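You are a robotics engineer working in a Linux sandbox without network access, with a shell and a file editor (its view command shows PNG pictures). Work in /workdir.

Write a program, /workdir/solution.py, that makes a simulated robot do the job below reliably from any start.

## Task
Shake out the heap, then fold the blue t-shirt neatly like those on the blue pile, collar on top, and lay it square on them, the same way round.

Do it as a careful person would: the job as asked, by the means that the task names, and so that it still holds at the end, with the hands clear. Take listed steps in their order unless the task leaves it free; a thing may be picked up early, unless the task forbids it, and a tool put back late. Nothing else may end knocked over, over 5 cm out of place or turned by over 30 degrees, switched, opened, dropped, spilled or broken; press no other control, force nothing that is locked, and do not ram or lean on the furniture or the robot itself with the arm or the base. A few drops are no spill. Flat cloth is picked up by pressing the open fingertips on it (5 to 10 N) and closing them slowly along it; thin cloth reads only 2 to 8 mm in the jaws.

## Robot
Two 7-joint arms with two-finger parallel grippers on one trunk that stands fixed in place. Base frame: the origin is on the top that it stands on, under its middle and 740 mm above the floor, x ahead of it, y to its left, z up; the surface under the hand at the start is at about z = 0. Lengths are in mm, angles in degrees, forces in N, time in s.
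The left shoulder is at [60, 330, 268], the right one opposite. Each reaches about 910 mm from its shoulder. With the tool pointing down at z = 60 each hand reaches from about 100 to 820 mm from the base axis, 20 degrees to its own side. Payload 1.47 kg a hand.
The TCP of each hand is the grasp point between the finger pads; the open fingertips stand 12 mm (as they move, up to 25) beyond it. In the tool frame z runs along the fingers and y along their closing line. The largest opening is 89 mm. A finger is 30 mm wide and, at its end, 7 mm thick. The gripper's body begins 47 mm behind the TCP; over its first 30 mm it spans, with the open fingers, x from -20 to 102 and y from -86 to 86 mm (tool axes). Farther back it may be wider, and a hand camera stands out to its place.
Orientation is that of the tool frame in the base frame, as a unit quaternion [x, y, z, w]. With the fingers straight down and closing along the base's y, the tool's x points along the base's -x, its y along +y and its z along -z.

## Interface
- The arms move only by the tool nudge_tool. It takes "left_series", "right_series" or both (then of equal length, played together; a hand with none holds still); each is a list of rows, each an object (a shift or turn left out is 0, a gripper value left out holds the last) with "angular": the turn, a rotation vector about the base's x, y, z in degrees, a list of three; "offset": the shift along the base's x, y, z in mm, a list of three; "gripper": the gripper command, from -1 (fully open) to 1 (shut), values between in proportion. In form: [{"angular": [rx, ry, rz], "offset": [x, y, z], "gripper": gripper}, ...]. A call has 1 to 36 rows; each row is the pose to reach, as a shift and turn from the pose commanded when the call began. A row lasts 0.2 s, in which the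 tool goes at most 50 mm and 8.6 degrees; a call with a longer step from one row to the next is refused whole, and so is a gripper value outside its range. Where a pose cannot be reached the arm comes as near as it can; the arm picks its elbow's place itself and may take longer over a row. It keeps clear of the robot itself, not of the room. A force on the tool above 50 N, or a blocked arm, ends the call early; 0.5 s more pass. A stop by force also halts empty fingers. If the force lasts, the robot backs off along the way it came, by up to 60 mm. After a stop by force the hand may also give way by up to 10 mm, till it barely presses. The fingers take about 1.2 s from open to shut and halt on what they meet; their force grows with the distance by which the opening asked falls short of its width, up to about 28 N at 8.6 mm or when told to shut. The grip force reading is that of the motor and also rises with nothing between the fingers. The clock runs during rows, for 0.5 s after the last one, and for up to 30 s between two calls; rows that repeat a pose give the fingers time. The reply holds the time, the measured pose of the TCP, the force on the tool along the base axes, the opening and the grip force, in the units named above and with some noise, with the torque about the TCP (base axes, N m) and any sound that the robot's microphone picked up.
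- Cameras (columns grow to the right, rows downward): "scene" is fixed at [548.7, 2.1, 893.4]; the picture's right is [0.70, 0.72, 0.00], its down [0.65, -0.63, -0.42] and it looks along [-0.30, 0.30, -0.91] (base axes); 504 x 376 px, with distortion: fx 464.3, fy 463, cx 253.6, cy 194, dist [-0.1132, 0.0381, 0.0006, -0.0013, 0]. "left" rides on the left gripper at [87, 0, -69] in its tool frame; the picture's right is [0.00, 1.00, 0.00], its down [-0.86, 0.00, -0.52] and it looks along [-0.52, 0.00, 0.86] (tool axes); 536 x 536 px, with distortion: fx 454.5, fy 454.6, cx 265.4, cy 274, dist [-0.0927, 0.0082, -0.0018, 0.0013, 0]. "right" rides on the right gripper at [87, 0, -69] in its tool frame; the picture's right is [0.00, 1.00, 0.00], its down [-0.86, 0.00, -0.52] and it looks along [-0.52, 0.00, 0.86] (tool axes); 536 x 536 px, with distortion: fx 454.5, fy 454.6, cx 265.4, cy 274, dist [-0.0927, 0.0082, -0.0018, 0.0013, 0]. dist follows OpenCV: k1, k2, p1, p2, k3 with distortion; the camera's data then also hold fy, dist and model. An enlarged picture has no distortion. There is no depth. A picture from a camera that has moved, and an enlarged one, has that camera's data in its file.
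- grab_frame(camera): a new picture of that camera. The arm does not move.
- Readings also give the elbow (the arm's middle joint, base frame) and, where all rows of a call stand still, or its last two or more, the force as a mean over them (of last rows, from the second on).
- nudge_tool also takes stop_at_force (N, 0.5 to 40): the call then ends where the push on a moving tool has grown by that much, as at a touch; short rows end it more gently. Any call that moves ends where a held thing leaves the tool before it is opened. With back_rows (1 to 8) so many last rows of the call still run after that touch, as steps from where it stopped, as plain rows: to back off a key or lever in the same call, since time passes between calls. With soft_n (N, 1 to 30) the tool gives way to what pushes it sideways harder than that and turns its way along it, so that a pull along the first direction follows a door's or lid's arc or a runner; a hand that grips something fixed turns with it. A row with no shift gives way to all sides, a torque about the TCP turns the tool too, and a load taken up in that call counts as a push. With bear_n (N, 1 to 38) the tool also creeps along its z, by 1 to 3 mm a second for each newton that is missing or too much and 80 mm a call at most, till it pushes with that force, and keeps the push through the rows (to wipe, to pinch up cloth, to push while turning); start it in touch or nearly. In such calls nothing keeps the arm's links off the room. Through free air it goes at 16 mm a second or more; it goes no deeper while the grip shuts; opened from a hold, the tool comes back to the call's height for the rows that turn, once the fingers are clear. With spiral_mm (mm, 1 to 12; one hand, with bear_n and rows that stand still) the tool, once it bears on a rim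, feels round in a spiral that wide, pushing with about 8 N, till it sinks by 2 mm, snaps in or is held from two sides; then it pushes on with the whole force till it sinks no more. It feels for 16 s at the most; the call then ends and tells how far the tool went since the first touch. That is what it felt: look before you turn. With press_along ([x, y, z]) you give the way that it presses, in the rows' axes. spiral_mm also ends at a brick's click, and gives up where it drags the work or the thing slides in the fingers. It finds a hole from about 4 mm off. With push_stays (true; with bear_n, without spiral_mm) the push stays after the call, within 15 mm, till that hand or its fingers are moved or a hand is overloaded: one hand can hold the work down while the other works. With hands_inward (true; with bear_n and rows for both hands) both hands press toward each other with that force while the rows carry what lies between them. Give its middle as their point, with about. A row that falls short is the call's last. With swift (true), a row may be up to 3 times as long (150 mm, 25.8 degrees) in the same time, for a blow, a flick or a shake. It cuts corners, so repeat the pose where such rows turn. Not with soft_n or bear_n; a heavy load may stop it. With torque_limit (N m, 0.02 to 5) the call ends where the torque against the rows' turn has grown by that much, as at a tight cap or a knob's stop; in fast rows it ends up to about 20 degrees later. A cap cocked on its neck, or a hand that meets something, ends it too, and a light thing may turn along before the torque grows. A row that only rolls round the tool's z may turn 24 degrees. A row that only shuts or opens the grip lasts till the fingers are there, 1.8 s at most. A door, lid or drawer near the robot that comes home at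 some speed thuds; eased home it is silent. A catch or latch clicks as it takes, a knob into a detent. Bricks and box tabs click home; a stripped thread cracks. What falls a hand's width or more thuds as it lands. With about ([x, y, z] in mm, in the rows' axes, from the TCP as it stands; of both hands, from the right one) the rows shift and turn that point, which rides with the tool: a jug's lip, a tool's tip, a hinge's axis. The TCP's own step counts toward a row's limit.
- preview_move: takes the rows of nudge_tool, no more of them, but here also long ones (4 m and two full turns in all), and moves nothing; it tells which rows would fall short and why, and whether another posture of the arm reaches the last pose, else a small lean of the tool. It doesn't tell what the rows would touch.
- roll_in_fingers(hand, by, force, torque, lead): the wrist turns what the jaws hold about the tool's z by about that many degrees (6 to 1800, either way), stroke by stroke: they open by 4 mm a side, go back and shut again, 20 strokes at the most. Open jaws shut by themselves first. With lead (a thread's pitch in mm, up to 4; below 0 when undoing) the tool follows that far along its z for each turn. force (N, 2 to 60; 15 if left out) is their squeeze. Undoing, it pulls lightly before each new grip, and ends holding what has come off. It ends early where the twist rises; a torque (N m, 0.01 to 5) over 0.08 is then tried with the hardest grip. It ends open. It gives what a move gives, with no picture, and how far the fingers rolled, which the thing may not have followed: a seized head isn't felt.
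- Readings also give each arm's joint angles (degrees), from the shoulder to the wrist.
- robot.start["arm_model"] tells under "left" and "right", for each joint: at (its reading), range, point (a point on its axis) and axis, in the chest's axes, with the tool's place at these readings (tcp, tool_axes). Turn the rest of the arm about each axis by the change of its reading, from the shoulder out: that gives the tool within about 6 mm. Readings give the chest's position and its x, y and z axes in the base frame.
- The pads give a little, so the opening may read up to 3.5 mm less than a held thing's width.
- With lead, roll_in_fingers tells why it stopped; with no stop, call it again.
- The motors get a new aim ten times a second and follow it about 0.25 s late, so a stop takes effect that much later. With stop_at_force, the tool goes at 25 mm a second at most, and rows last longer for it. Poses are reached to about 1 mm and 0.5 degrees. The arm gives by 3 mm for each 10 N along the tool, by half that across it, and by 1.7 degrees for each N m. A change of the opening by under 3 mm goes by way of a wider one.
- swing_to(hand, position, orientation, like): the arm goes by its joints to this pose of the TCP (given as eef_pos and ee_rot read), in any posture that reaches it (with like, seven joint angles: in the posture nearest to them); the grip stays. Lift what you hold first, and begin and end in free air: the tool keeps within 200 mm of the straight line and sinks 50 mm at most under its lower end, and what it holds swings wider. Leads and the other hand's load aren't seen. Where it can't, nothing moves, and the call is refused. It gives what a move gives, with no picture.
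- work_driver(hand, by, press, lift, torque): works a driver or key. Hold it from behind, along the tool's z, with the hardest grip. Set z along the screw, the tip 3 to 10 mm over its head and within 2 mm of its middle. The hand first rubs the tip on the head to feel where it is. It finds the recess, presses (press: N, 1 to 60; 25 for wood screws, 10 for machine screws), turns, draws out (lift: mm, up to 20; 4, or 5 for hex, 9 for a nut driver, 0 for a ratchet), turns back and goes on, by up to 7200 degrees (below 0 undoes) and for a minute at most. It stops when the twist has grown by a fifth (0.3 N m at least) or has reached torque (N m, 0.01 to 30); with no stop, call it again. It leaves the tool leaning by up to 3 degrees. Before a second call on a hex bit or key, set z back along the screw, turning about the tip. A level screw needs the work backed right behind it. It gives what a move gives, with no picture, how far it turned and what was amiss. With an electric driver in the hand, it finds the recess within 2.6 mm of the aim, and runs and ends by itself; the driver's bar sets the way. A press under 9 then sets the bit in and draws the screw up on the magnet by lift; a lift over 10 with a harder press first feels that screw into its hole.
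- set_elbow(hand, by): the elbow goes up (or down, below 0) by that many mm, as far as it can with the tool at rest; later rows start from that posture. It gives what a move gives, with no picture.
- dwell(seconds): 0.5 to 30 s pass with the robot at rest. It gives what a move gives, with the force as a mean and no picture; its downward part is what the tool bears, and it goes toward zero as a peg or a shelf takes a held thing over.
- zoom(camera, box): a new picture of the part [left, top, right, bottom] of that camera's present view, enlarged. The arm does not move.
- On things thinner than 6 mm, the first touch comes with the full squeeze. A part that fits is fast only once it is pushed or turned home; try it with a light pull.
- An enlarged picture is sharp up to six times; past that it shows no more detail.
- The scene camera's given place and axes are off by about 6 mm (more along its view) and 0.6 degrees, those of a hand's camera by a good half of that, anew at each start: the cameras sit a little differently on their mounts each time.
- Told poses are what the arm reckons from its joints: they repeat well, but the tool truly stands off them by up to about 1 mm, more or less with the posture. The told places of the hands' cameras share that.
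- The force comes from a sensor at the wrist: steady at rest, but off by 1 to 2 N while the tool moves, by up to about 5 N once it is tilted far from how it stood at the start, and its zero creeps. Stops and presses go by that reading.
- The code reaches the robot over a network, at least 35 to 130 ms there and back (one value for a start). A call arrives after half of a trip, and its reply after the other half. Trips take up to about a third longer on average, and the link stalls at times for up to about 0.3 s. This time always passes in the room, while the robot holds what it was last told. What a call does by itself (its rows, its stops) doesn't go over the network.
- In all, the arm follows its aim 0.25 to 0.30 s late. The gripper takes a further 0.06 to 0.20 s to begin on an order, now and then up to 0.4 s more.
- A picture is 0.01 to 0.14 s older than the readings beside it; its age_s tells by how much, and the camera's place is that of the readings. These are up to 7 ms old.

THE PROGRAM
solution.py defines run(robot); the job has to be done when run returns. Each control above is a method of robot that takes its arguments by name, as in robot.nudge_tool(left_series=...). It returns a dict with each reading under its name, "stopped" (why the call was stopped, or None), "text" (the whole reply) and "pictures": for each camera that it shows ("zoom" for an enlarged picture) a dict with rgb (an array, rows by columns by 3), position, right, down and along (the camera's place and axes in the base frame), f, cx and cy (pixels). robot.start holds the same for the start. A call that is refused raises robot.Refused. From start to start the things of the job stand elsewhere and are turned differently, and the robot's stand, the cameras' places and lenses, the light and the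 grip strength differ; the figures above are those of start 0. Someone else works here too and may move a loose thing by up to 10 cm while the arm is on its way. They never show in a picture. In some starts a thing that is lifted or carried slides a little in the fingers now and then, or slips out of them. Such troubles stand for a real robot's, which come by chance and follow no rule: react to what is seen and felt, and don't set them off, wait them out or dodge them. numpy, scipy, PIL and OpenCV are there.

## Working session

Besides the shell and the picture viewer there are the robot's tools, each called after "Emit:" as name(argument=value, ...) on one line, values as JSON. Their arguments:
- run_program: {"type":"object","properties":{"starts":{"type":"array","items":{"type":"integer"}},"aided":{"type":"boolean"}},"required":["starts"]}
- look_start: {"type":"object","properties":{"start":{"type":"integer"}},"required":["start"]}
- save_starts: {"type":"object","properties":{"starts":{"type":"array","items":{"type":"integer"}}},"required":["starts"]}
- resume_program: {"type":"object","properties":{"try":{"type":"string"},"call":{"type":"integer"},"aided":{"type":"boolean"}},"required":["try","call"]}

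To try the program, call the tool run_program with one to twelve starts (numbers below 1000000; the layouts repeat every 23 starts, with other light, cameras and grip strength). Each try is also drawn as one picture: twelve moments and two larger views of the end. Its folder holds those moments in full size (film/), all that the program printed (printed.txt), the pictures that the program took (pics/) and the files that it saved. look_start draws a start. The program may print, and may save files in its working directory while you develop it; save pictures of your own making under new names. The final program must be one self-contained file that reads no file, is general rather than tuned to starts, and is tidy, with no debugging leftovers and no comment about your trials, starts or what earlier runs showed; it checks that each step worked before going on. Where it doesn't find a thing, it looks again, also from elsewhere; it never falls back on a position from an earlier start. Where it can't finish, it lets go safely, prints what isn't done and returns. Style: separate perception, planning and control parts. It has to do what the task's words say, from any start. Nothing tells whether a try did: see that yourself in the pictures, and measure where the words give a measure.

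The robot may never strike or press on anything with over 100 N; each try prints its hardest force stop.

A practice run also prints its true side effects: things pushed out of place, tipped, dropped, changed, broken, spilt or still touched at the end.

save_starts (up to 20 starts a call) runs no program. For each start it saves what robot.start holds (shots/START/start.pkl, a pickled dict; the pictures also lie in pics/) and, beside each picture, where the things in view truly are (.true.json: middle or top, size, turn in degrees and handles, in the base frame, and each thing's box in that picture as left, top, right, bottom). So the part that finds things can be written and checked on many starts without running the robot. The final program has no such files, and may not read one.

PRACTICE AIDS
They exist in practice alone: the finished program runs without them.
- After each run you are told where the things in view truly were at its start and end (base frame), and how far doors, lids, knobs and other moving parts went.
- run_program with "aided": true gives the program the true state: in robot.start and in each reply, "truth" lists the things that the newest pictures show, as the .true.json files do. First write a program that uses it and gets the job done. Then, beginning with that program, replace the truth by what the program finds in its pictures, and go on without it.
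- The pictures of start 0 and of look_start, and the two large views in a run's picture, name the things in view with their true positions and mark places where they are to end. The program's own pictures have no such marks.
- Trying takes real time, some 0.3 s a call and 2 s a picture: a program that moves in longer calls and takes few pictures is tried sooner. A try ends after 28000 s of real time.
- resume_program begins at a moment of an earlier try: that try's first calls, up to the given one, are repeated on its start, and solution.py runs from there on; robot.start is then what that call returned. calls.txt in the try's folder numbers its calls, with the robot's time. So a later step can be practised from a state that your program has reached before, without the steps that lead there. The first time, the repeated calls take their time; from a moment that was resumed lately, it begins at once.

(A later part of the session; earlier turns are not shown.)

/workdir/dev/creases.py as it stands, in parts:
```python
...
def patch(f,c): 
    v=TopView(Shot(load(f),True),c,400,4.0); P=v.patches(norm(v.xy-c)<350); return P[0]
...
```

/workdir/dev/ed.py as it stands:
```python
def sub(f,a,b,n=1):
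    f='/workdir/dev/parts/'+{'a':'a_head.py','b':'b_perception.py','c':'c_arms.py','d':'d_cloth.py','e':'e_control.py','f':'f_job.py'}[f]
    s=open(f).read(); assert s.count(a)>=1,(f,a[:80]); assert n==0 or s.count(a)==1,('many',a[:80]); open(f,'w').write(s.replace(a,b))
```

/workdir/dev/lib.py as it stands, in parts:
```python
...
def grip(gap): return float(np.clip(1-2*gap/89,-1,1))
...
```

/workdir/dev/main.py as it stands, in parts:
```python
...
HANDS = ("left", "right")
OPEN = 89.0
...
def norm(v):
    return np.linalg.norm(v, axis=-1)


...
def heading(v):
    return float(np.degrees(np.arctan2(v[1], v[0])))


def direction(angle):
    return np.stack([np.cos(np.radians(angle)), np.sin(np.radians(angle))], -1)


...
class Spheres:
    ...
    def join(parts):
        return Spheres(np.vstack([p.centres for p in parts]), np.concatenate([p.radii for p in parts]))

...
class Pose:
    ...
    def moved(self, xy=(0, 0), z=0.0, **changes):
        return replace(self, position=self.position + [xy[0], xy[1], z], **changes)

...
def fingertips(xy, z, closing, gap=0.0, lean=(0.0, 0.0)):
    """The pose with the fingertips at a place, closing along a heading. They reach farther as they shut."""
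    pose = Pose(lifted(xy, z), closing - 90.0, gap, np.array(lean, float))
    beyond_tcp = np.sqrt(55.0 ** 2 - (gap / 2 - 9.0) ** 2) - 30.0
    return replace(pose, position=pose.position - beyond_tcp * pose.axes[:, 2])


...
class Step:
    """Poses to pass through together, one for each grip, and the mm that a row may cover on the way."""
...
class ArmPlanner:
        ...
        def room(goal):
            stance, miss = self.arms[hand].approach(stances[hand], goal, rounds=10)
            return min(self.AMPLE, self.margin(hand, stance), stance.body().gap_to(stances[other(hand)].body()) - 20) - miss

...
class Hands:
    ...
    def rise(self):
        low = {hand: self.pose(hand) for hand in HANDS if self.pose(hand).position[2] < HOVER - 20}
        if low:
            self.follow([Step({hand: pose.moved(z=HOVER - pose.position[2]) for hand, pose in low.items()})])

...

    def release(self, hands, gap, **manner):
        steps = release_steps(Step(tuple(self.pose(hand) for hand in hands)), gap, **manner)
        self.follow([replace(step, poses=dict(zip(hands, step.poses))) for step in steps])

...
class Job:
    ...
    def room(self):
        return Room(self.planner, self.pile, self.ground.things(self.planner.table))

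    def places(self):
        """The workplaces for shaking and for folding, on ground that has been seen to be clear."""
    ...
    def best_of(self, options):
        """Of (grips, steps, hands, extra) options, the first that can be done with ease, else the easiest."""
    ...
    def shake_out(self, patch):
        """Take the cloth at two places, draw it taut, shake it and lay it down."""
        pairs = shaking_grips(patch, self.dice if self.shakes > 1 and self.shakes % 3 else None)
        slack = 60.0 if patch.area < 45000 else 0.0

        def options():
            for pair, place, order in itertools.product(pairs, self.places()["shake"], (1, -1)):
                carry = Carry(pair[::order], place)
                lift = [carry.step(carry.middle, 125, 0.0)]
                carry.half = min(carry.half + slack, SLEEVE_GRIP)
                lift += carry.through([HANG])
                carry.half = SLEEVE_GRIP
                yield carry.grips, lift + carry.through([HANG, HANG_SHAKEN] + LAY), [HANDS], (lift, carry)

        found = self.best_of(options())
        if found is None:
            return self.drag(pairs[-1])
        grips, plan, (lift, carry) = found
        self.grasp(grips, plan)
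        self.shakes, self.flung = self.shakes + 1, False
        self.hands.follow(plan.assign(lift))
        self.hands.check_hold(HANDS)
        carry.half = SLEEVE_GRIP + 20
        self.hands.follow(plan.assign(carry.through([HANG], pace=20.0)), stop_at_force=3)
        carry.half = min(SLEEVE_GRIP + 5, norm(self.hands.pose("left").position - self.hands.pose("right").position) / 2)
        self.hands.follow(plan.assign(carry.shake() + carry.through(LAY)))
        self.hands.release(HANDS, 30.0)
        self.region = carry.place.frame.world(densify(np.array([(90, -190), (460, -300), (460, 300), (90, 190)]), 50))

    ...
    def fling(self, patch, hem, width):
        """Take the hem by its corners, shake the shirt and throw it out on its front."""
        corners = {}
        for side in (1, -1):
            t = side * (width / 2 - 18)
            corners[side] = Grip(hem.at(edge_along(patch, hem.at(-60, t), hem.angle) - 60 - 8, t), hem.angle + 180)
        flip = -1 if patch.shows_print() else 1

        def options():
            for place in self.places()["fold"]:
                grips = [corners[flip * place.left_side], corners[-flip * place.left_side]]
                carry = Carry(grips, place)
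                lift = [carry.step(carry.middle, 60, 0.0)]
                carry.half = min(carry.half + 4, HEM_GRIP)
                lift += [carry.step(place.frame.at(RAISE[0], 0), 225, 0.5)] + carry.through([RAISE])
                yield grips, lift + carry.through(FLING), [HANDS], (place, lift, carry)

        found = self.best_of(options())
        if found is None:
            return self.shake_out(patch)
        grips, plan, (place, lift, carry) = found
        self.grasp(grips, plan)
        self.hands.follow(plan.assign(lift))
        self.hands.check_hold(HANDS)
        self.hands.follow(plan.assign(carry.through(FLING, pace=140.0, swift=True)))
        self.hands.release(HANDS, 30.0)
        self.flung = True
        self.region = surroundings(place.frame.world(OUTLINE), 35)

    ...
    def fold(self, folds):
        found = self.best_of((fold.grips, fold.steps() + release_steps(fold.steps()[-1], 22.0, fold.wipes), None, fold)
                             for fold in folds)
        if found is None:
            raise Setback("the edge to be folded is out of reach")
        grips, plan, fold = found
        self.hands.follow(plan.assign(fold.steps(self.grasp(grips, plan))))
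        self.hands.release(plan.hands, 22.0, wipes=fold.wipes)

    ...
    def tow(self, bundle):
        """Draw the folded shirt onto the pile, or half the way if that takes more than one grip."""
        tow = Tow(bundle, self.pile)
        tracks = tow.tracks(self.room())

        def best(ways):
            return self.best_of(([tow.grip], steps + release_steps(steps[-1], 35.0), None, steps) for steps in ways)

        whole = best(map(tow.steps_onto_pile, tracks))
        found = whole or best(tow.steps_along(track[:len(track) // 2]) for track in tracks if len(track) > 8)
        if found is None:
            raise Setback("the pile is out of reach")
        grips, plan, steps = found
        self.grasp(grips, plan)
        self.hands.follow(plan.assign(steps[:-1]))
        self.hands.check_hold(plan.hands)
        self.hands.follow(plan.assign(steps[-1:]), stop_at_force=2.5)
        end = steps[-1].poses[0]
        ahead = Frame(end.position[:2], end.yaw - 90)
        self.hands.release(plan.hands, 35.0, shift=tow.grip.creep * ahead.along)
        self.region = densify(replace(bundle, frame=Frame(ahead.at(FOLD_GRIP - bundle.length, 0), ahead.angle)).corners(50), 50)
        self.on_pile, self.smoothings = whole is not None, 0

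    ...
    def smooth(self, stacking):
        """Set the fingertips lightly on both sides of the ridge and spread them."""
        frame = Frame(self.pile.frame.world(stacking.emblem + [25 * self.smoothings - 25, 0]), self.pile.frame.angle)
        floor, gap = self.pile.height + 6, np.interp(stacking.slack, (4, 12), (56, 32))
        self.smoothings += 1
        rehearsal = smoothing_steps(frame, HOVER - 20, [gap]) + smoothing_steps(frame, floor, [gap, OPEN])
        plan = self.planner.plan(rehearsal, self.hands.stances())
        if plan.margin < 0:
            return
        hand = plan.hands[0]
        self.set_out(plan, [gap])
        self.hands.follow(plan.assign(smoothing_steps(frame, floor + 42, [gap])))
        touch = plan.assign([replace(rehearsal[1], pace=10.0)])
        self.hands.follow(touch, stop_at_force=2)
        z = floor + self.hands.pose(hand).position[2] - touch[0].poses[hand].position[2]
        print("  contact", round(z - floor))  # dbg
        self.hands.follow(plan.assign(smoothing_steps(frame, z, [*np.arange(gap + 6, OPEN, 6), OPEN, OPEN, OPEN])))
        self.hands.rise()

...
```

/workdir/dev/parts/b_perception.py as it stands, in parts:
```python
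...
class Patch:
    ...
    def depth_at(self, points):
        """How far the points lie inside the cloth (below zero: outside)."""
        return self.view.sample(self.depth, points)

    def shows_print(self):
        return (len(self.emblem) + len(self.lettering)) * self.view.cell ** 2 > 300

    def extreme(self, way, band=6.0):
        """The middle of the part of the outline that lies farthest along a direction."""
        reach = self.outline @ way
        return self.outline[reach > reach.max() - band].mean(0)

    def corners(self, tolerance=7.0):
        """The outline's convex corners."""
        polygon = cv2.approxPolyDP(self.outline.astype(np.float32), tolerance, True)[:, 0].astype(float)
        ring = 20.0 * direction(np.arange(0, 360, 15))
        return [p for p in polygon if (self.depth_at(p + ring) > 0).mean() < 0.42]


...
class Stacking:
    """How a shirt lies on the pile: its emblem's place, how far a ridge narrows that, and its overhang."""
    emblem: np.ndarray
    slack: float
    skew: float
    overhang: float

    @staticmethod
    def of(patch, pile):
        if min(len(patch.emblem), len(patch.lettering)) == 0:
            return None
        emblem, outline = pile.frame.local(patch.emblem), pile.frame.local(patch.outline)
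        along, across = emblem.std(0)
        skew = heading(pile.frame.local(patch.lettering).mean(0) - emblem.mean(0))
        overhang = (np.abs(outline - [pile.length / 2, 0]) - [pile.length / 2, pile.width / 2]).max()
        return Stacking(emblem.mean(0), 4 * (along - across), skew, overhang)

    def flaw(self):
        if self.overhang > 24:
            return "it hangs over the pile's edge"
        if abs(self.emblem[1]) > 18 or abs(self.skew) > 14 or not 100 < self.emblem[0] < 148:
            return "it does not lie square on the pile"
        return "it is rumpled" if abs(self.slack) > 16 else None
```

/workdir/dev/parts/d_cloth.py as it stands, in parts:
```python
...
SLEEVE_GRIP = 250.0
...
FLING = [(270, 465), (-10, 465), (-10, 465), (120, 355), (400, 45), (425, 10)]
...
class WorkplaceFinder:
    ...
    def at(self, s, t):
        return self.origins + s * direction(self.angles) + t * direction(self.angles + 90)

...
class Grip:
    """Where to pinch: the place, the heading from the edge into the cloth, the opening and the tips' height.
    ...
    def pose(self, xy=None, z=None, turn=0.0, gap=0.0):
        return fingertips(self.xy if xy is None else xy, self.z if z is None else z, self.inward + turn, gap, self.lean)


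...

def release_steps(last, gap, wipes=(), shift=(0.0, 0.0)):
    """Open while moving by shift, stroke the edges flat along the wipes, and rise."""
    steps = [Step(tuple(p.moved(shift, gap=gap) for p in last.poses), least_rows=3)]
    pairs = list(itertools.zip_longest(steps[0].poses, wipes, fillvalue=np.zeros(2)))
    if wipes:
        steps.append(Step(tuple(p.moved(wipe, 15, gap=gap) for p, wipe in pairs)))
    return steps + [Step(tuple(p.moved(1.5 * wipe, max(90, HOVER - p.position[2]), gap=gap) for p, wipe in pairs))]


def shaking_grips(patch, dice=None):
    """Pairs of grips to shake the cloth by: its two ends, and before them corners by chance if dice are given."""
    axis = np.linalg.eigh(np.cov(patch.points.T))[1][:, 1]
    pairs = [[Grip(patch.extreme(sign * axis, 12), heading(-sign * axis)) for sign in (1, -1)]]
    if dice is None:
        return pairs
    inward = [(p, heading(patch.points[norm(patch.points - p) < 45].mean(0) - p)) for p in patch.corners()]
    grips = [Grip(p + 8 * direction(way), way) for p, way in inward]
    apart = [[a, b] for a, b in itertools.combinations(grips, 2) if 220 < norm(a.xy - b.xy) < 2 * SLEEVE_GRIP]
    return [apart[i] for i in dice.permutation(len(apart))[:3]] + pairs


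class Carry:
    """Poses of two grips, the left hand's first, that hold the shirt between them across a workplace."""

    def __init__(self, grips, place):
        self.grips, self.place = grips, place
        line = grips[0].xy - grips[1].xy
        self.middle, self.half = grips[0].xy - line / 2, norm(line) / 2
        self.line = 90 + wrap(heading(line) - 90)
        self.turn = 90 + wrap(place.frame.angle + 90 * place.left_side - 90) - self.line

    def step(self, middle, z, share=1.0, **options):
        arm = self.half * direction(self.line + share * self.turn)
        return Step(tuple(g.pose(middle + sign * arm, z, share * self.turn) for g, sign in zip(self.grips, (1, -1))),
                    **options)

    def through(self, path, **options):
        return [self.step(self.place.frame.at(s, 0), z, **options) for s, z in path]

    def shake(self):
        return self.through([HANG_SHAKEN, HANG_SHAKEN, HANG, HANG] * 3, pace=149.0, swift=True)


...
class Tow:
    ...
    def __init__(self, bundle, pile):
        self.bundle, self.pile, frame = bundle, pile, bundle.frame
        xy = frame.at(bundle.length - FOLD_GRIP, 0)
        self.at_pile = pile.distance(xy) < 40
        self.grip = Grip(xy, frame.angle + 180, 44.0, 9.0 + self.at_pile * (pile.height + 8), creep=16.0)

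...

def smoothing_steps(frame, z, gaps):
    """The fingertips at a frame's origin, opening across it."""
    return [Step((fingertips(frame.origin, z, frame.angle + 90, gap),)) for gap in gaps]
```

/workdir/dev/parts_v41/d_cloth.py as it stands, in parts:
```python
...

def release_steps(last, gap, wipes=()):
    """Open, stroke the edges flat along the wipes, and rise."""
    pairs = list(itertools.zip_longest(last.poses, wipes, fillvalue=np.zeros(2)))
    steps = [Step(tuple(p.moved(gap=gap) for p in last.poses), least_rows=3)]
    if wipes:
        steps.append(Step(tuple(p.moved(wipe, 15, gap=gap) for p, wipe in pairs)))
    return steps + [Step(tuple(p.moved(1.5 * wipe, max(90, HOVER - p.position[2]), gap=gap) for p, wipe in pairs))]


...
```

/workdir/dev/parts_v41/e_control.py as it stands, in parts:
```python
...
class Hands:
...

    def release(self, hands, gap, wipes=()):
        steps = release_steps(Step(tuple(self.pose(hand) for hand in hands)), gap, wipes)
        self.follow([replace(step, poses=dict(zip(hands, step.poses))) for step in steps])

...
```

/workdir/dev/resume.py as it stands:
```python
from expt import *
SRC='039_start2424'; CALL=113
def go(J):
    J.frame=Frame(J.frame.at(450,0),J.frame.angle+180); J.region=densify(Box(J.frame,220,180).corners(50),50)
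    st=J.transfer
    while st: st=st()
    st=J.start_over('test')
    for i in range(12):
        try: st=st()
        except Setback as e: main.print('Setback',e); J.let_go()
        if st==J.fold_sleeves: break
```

View /workdir/view/a.png

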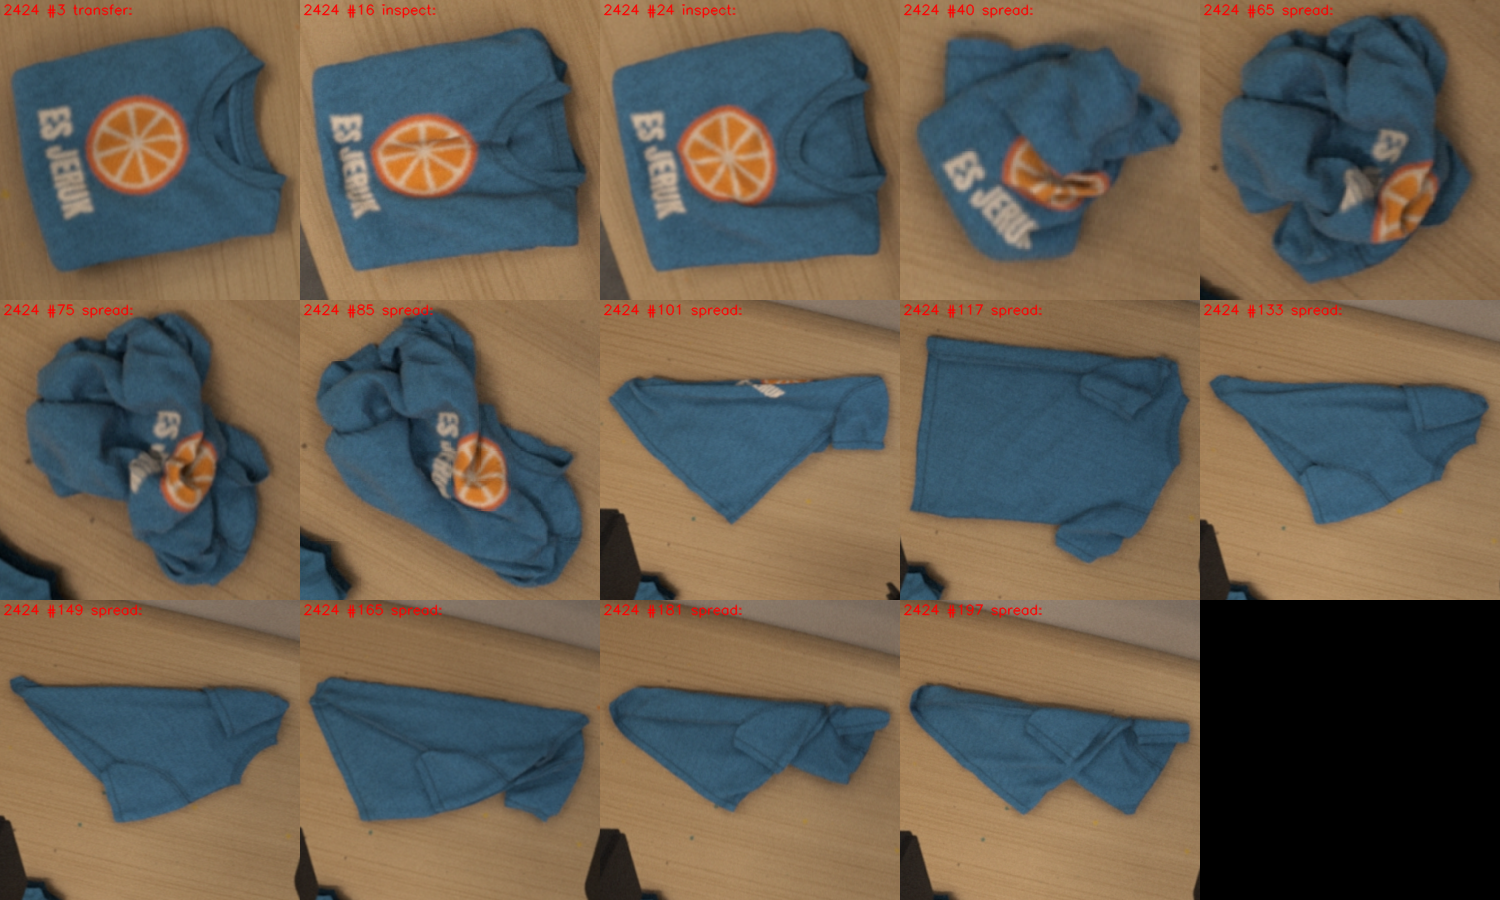

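```bash
cd /workdir/dev; rm resume.py; python3 - <<'EOF'
from ed import sub
sub('d','''def release_steps(last, gap, wipes=(), shift=(0.0, 0.0)):
    """Open while moving by shift, stroke the edges flat along the wipes, and rise."""
    steps = [Step(tuple(p.moved(shift, gap=gap) for p in last.poses), least_rows=3)]
''','''def release_steps(last, gap, wipes=()):
    """Open, stroke the edges flat along the wipes, and rise."""
    steps = [Step(tuple(p.moved(gap=gap) for p in last.poses), least_rows=3)]
''')
sub('e','''    def release(self, hands, gap, **manner):
        steps = release_steps(Step(tuple(self.pose(hand) for hand in hands)), gap, **manner)''','''    def release(self, hands, gap, wipes=()):
        steps = release_steps(Step(tuple(self.pose(hand) for hand in hands)), gap, wipes)''')
sub('f','22.0, wipes=fold.wipes)','22.0, fold.wipes)')
sub('f',', 35.0, shift=tow.grip.creep * ahead.along)',', 35.0)')
sub('d','creep=16.0','creep=18.0')
s=open('parts/d_cloth.py').read()
a=s.index('def shaking_grips'); b=s.index('class Carry:')
s=s[:a]+'''def end_grips(patch):
    """Grips at the two ends of the cloth."""
    axis = np.linalg.eigh(np.cov(patch.points.T))[1][:, 1]
    return [Grip(patch.extreme(sign * axis, 12), heading(-sign * axis)) for sign in (1, -1)]


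def corner_grips(patch, dice):
    """Pairs of grips at corners, in an order of chance that favours those that a hem or a seam may join."""
    def unlike_hem(pair):
        length = norm(pair[0].xy - pair[1].xy)
        hollow = np.abs(patch.depth_at(np.linspace(pair[0].xy, pair[1].xy, 9))).max()
        return abs(length - 290) + 2 * min(hollow, 60) + dice.uniform(0, 120)

    inward = [(p, heading(patch.points[norm(patch.points - p) < 45].mean(0) - p)) for p in patch.corners()]
    pairs = itertools.combinations([Grip(p + 8 * direction(way), way) for p, way in inward], 2)
    return sorted(([a, b] for a, b in pairs if 200 < norm(a.xy - b.xy) < 2 * SLEEVE_GRIP), key=unlike_hem)[:4]


'''+s[b:]
a=s.index('def smoothing_steps')
s=s[:a]+'''def smoothing_steps(frame, z, gaps, drift=0.0):
    """The fingertips at a frame's origin, opening across it and drifting aside by a share of that."""
    return [Step((fingertips(frame.at(0, drift * (gap - gaps[0])), z, frame.angle + 90, gap),)) for gap in gaps]


'''
open('parts/d_cloth.py','w').write(s)
sub('f','''        pairs = shaking_grips(patch, self.dice if self.shakes > 1 and self.shakes % 3 else None)
        slack = 60.0 if patch.area < 45000 else 0.0
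''','''        heaped = patch.area < 45000
        pairs = ([] if heaped or self.shakes < 2 else corner_grips(patch, self.dice)) + [end_grips(patch)]
''')
sub('f','min(carry.half + slack, SLEEVE_GRIP)','min(carry.half + 60 * heaped, SLEEVE_GRIP)')
sub('f','''        flip = -1 if patch.shows_print() else 1

        def options():
            for place in self.places()["fold"]:
''','''        face_down = -1 if patch.shows_print() else 1

        def options():
            for flip, place in itertools.product((face_down, -face_down), self.places()["fold"]):
''')
sub('f','''yield grips, lift + carry.through(FLING), [HANDS], (place, lift, carry)

        found = self.best_of(options())''','''yield grips, lift + carry.through(FLING), [HANDS], (place, lift, carry)

        ways, count = options(), len(self.places()["fold"])
        found = self.best_of(itertools.islice(ways, count)) or self.best_of(ways)''')
# simpler: options takes the flip
sub('f','''        def options():
            for flip, place in itertools.product((face_down, -face_down), self.places()["fold"]):
''','''        def options(flip):
            for place in self.places()["fold"]:
''')
sub('f','''        ways, count = options(), len(self.places()["fold"])
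        found = self.best_of(itertools.islice(ways, count)) or self.best_of(ways)''','''        found = self.best_of(options(face_down)) or self.best_of(options(-face_down))''')
sub('f','''smoothing_steps(frame, z, [*np.arange(gap + 6, OPEN, 6), OPEN, OPEN, OPEN])))''','''smoothing_steps(frame, z, [*np.arange(gap, OPEN, 6), OPEN, OPEN, OPEN],
                                                      np.clip(-stacking.aside / 20, -0.4, 0.4))))''')
sub('f','''both sides of the ridge and spread them."""''','''both sides of the ridge and spread them, more to the side that has room."""''')
sub('b','''    overhang: float

''','''    overhang: float
    aside: float

''')
sub('b','skew, overhang)','skew, overhang,\n                        (outline[:, 1].min() + outline[:, 1].max()) / 2)')
EOF
./build.sh; grep -n -B12 -m1 'no free way' ../runs/034_start2372/log.txt | cut -c1-260;  grep -n -B14 -m1 'no free way' ../runs/035_start2398/log.txt | cut -c1-260; grep '>> table\|>> pile\|>> places' ../runs/034_start2372/log.txt
```

```text
10-#8 [12] t=9.9 swing   l[461, -29, 309] g88.7 F0 r[341, -522, 376] g88.7 F0 r dq2 [-56, -27, 16, 117, 7, 89, 17] 
11-#9 [13] look right
12-#10 [15] t=13.1 swing   l[461, -29, 309] g88.7 F0 r[341, -522, 376] g88.7 F0 r dq4 [-51, -26, 12, 117, 5, 88, -100] 
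13-#11 [17] look right
14->> table [(44, 468), (-136, 336), (134, 576), (-47, 846)] 1
15-#12 [22] t=16.7 swing   l[366, 73, 239] g88.7 F0 r[341, -521, 376] g88.7 F0 l dq1 [40, -13, -1, 129, 0, 64, 101] 
16-#13 [24] t=20.5 swing   l[365, 73, 239] g88.7 F0 r[587, -199, 376] g88.7 F0 r dq4 [16, -6, 3, 109, -22, 53, 48] 
17-#14 [25] look right
18-#15 [27] t=21.9 nudge 3  l[365, 73, 240] g88.7 F0 r[696, -236, 376] g88.7 F1 
19-#16 [28] look right
20->> pile [ 626. -222.] 34.8 218 178 34
21->> places 156 [([595.0, -202.0], np.float64(195.0), 8), ([94.0, -405.0], np.float64(22.5), -5), ([245.0, -277.0], np.float64(52.5), -22)] [0.0, 0.0]
22:>> Setback: the arms have no free way to the next step
146-#109 [1551] t=196.7 nudge 1  l[393, 57, 375] g43.5 F0 r[436, -192, 240] g88.7 F0 
147-#110 [1554] t=199.6 swing   l[251, 174, 168] g43.5 F0 r[436, -192, 240] g88.7 F0 l dq3 [67, -49, -27, 162, -22, 64, 107] 
148-#111 [1556] look left
149-#112 [1561] t=201.1 nudge 4  l[251, 175, 32] g43.5 F1 r[436, -192, 240] g88.7 F0 
150-#113 [1579] t=203.5 nudge 9 ['bear_n'] l[252, 174, 25] g0.0 F5 r[436, -192, 240] g88.7 F0 
151->> pinch {'left': 0.0}
152-#114 [1588] t=204.8 nudge 3  l[251, 175, 55] g44.1 F0 r[436, -192, 240] g88.7 F0 
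153-#115 [1593] t=205.6 nudge 1  l[257, 170, 31] g43.5 F1 r[436, -192, 240] g88.7 F0 
154-#116 [1614] t=208.0 nudge 9 ['bear_n'] l[257, 169, 26] g2.9 F5 r[436, -192, 240] g88.7 F0 
155->> pinch {'left': 2.9}
156-#117 [1668] t=215.8 nudge 36  l[569, 415, 75] g2.5 F1 r[436, -192, 240] g88.7 F0 
157-#118 [1705] t=220.6 nudge 21  l[240, 609, 101] g2.5 F1 r[436, -192, 240] g88.7 F0 
158-#119 [1719] t=222.7 nudge 3 ['stop_at_force'] l[224, 628, 77] g2.5 F1 r[436, -192, 240] g88.7 F0 
159-#120 [1731] t=225.1 nudge 5  l[224, 628, 167] g34.4 F1 r[436, -192, 240] g88.7 F0 
160:>> Setback: the arms have no free way to the next step
>> table [(44, 468), (-136, 336), (134, 576), (-47, 846)] 1
>> pile [ 626. -222.] 34.8 218 178 34
>> places 156 [([595.0, -202.0], np.float64(195.0), 8), ([94.0, -405.0], np.float64(22.5), -5), ([245.0, -277.0], np.float64(52.5), -22)] [0.0, 0.0]
```

View /workdir/runs/034_start2372/film.png

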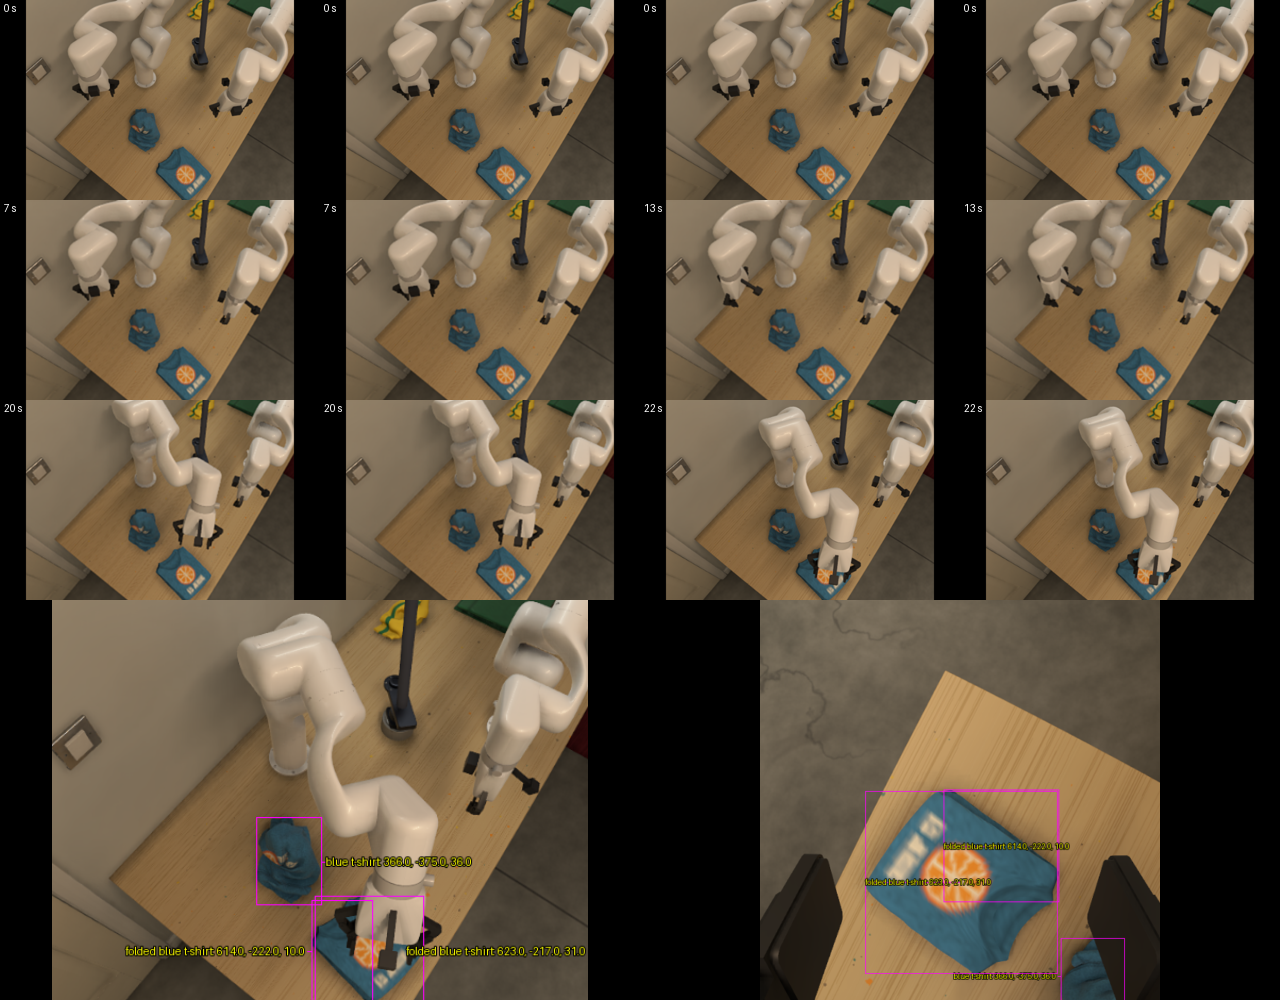

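```bash
cd /workdir/dev; ls; wc -l parts/*; cat /workdir/solution.py; cat variant.py; cat build.sh
```

```text
__pycache__
build.sh
creases.py
ctl.py
devrun.py
drawlay.py
e1.py
e2.py
e3.py
e4.py
ed.py
exp.py
expt.py
fitik.py
geo.py
kin.py
last.py
layouts.py
lib.py
looks.py
main.py
mock.py
mock2.py
mont.py
ov.py
parts
parts_flip
parts_v35
parts_v41
rep.py
resume_old.py
seq.py
sheet.py
sheet2.py
sides.py
t_col.py
t_flat.py
t_h.py
t_heap.py
t_m.py
t_mast.py
t_p2.py
t_pile.py
t_table.py
t_wall.py
towtest.py
truth.py
variant.py
  191 parts/a_head.py
  327 parts/b_perception.py
  272 parts/c_arms.py
  318 parts/d_cloth.py
  151 parts/e_control.py
  466 parts/f_job.py
 1725 total
import sys; sys.path.insert(0,'/workdir/dev')
from devrun import run
import numpy as np,os,re,pickle
class Stop(BaseException): pass
def job_from(m,robot,src,start,call):
    from main import Job,Table,Box,Frame,direction,wrap,heading,surroundings,OUTLINE
    T=open(f'/workdir/runs/{src}/log.txt').read(); T=T[:T.index(f'#{call+1} ')] if f'#{call+1} ' in T else T
    st=pickle.load(open(f'/workdir/shots/{start%23}/start.pkl','rb'))
    for k in('arm_model',):
        if k not in robot.start: robot.start[k]=st[k]
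    robot.start['pictures']={**st['pictures'],**robot.start.get('pictures',{})}
    J=Job(robot)
    E=eval(re.findall(r'>> table (\[.*\])',T)[-1]); E=[(direction(a),o) for a,o in E]
    J.planner.table=Table(E,[e for e in E if abs(wrap(heading(e[0])+45))<5] or [E[0]])
    x,y,a,l,w,h=map(float,re.findall(r'>> pile \[\s*(\S+)\s+(\S+)\] (\S+) (\S+) (\S+) (\S+)',T)[-1])
    J.pile=Box(Frame(np.array([x,y])-l/2*direction(a),a),l,w,h)
    f=re.findall(r'>> +(?:side:|flat\?) .*array\(\[\s*(\S+)\s*,\s*(\S+?)\s*\]\), angle=np.float64\((\S+)\)\)',T)[-1]
    J.frame=Frame(np.array([float(f[0]),float(f[1])]),float(f[2])); J.shakes=1; J.flung=True; J.open_sides=(1,-1)
    J.region=surroundings(J.frame.world(OUTLINE),35)
    J.ground.things=lambda t:np.zeros((0,2)); J.ground.share_unseen=lambda p:0
    return J
def apply(m,run,start,log):
    m.Job.ROUNDS=16
    if os.path.exists('/workdir/dev/resume.py'):
        env={}; exec(open('/workdir/dev/resume.py').read(),env)
        def go(robot):
            J=job_from(m,robot,env['SRC'],start,env['CALL']); env['go'](J)
        m.run=go
    elif os.path.exists('/workdir/dev/vary.py'):
        env={}; exec(open('/workdir/dev/vary.py').read(),env); env['vary'](m,start,log)
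#!/bin/bash
cd /workdir/dev; cat parts/*.py > main.py
```

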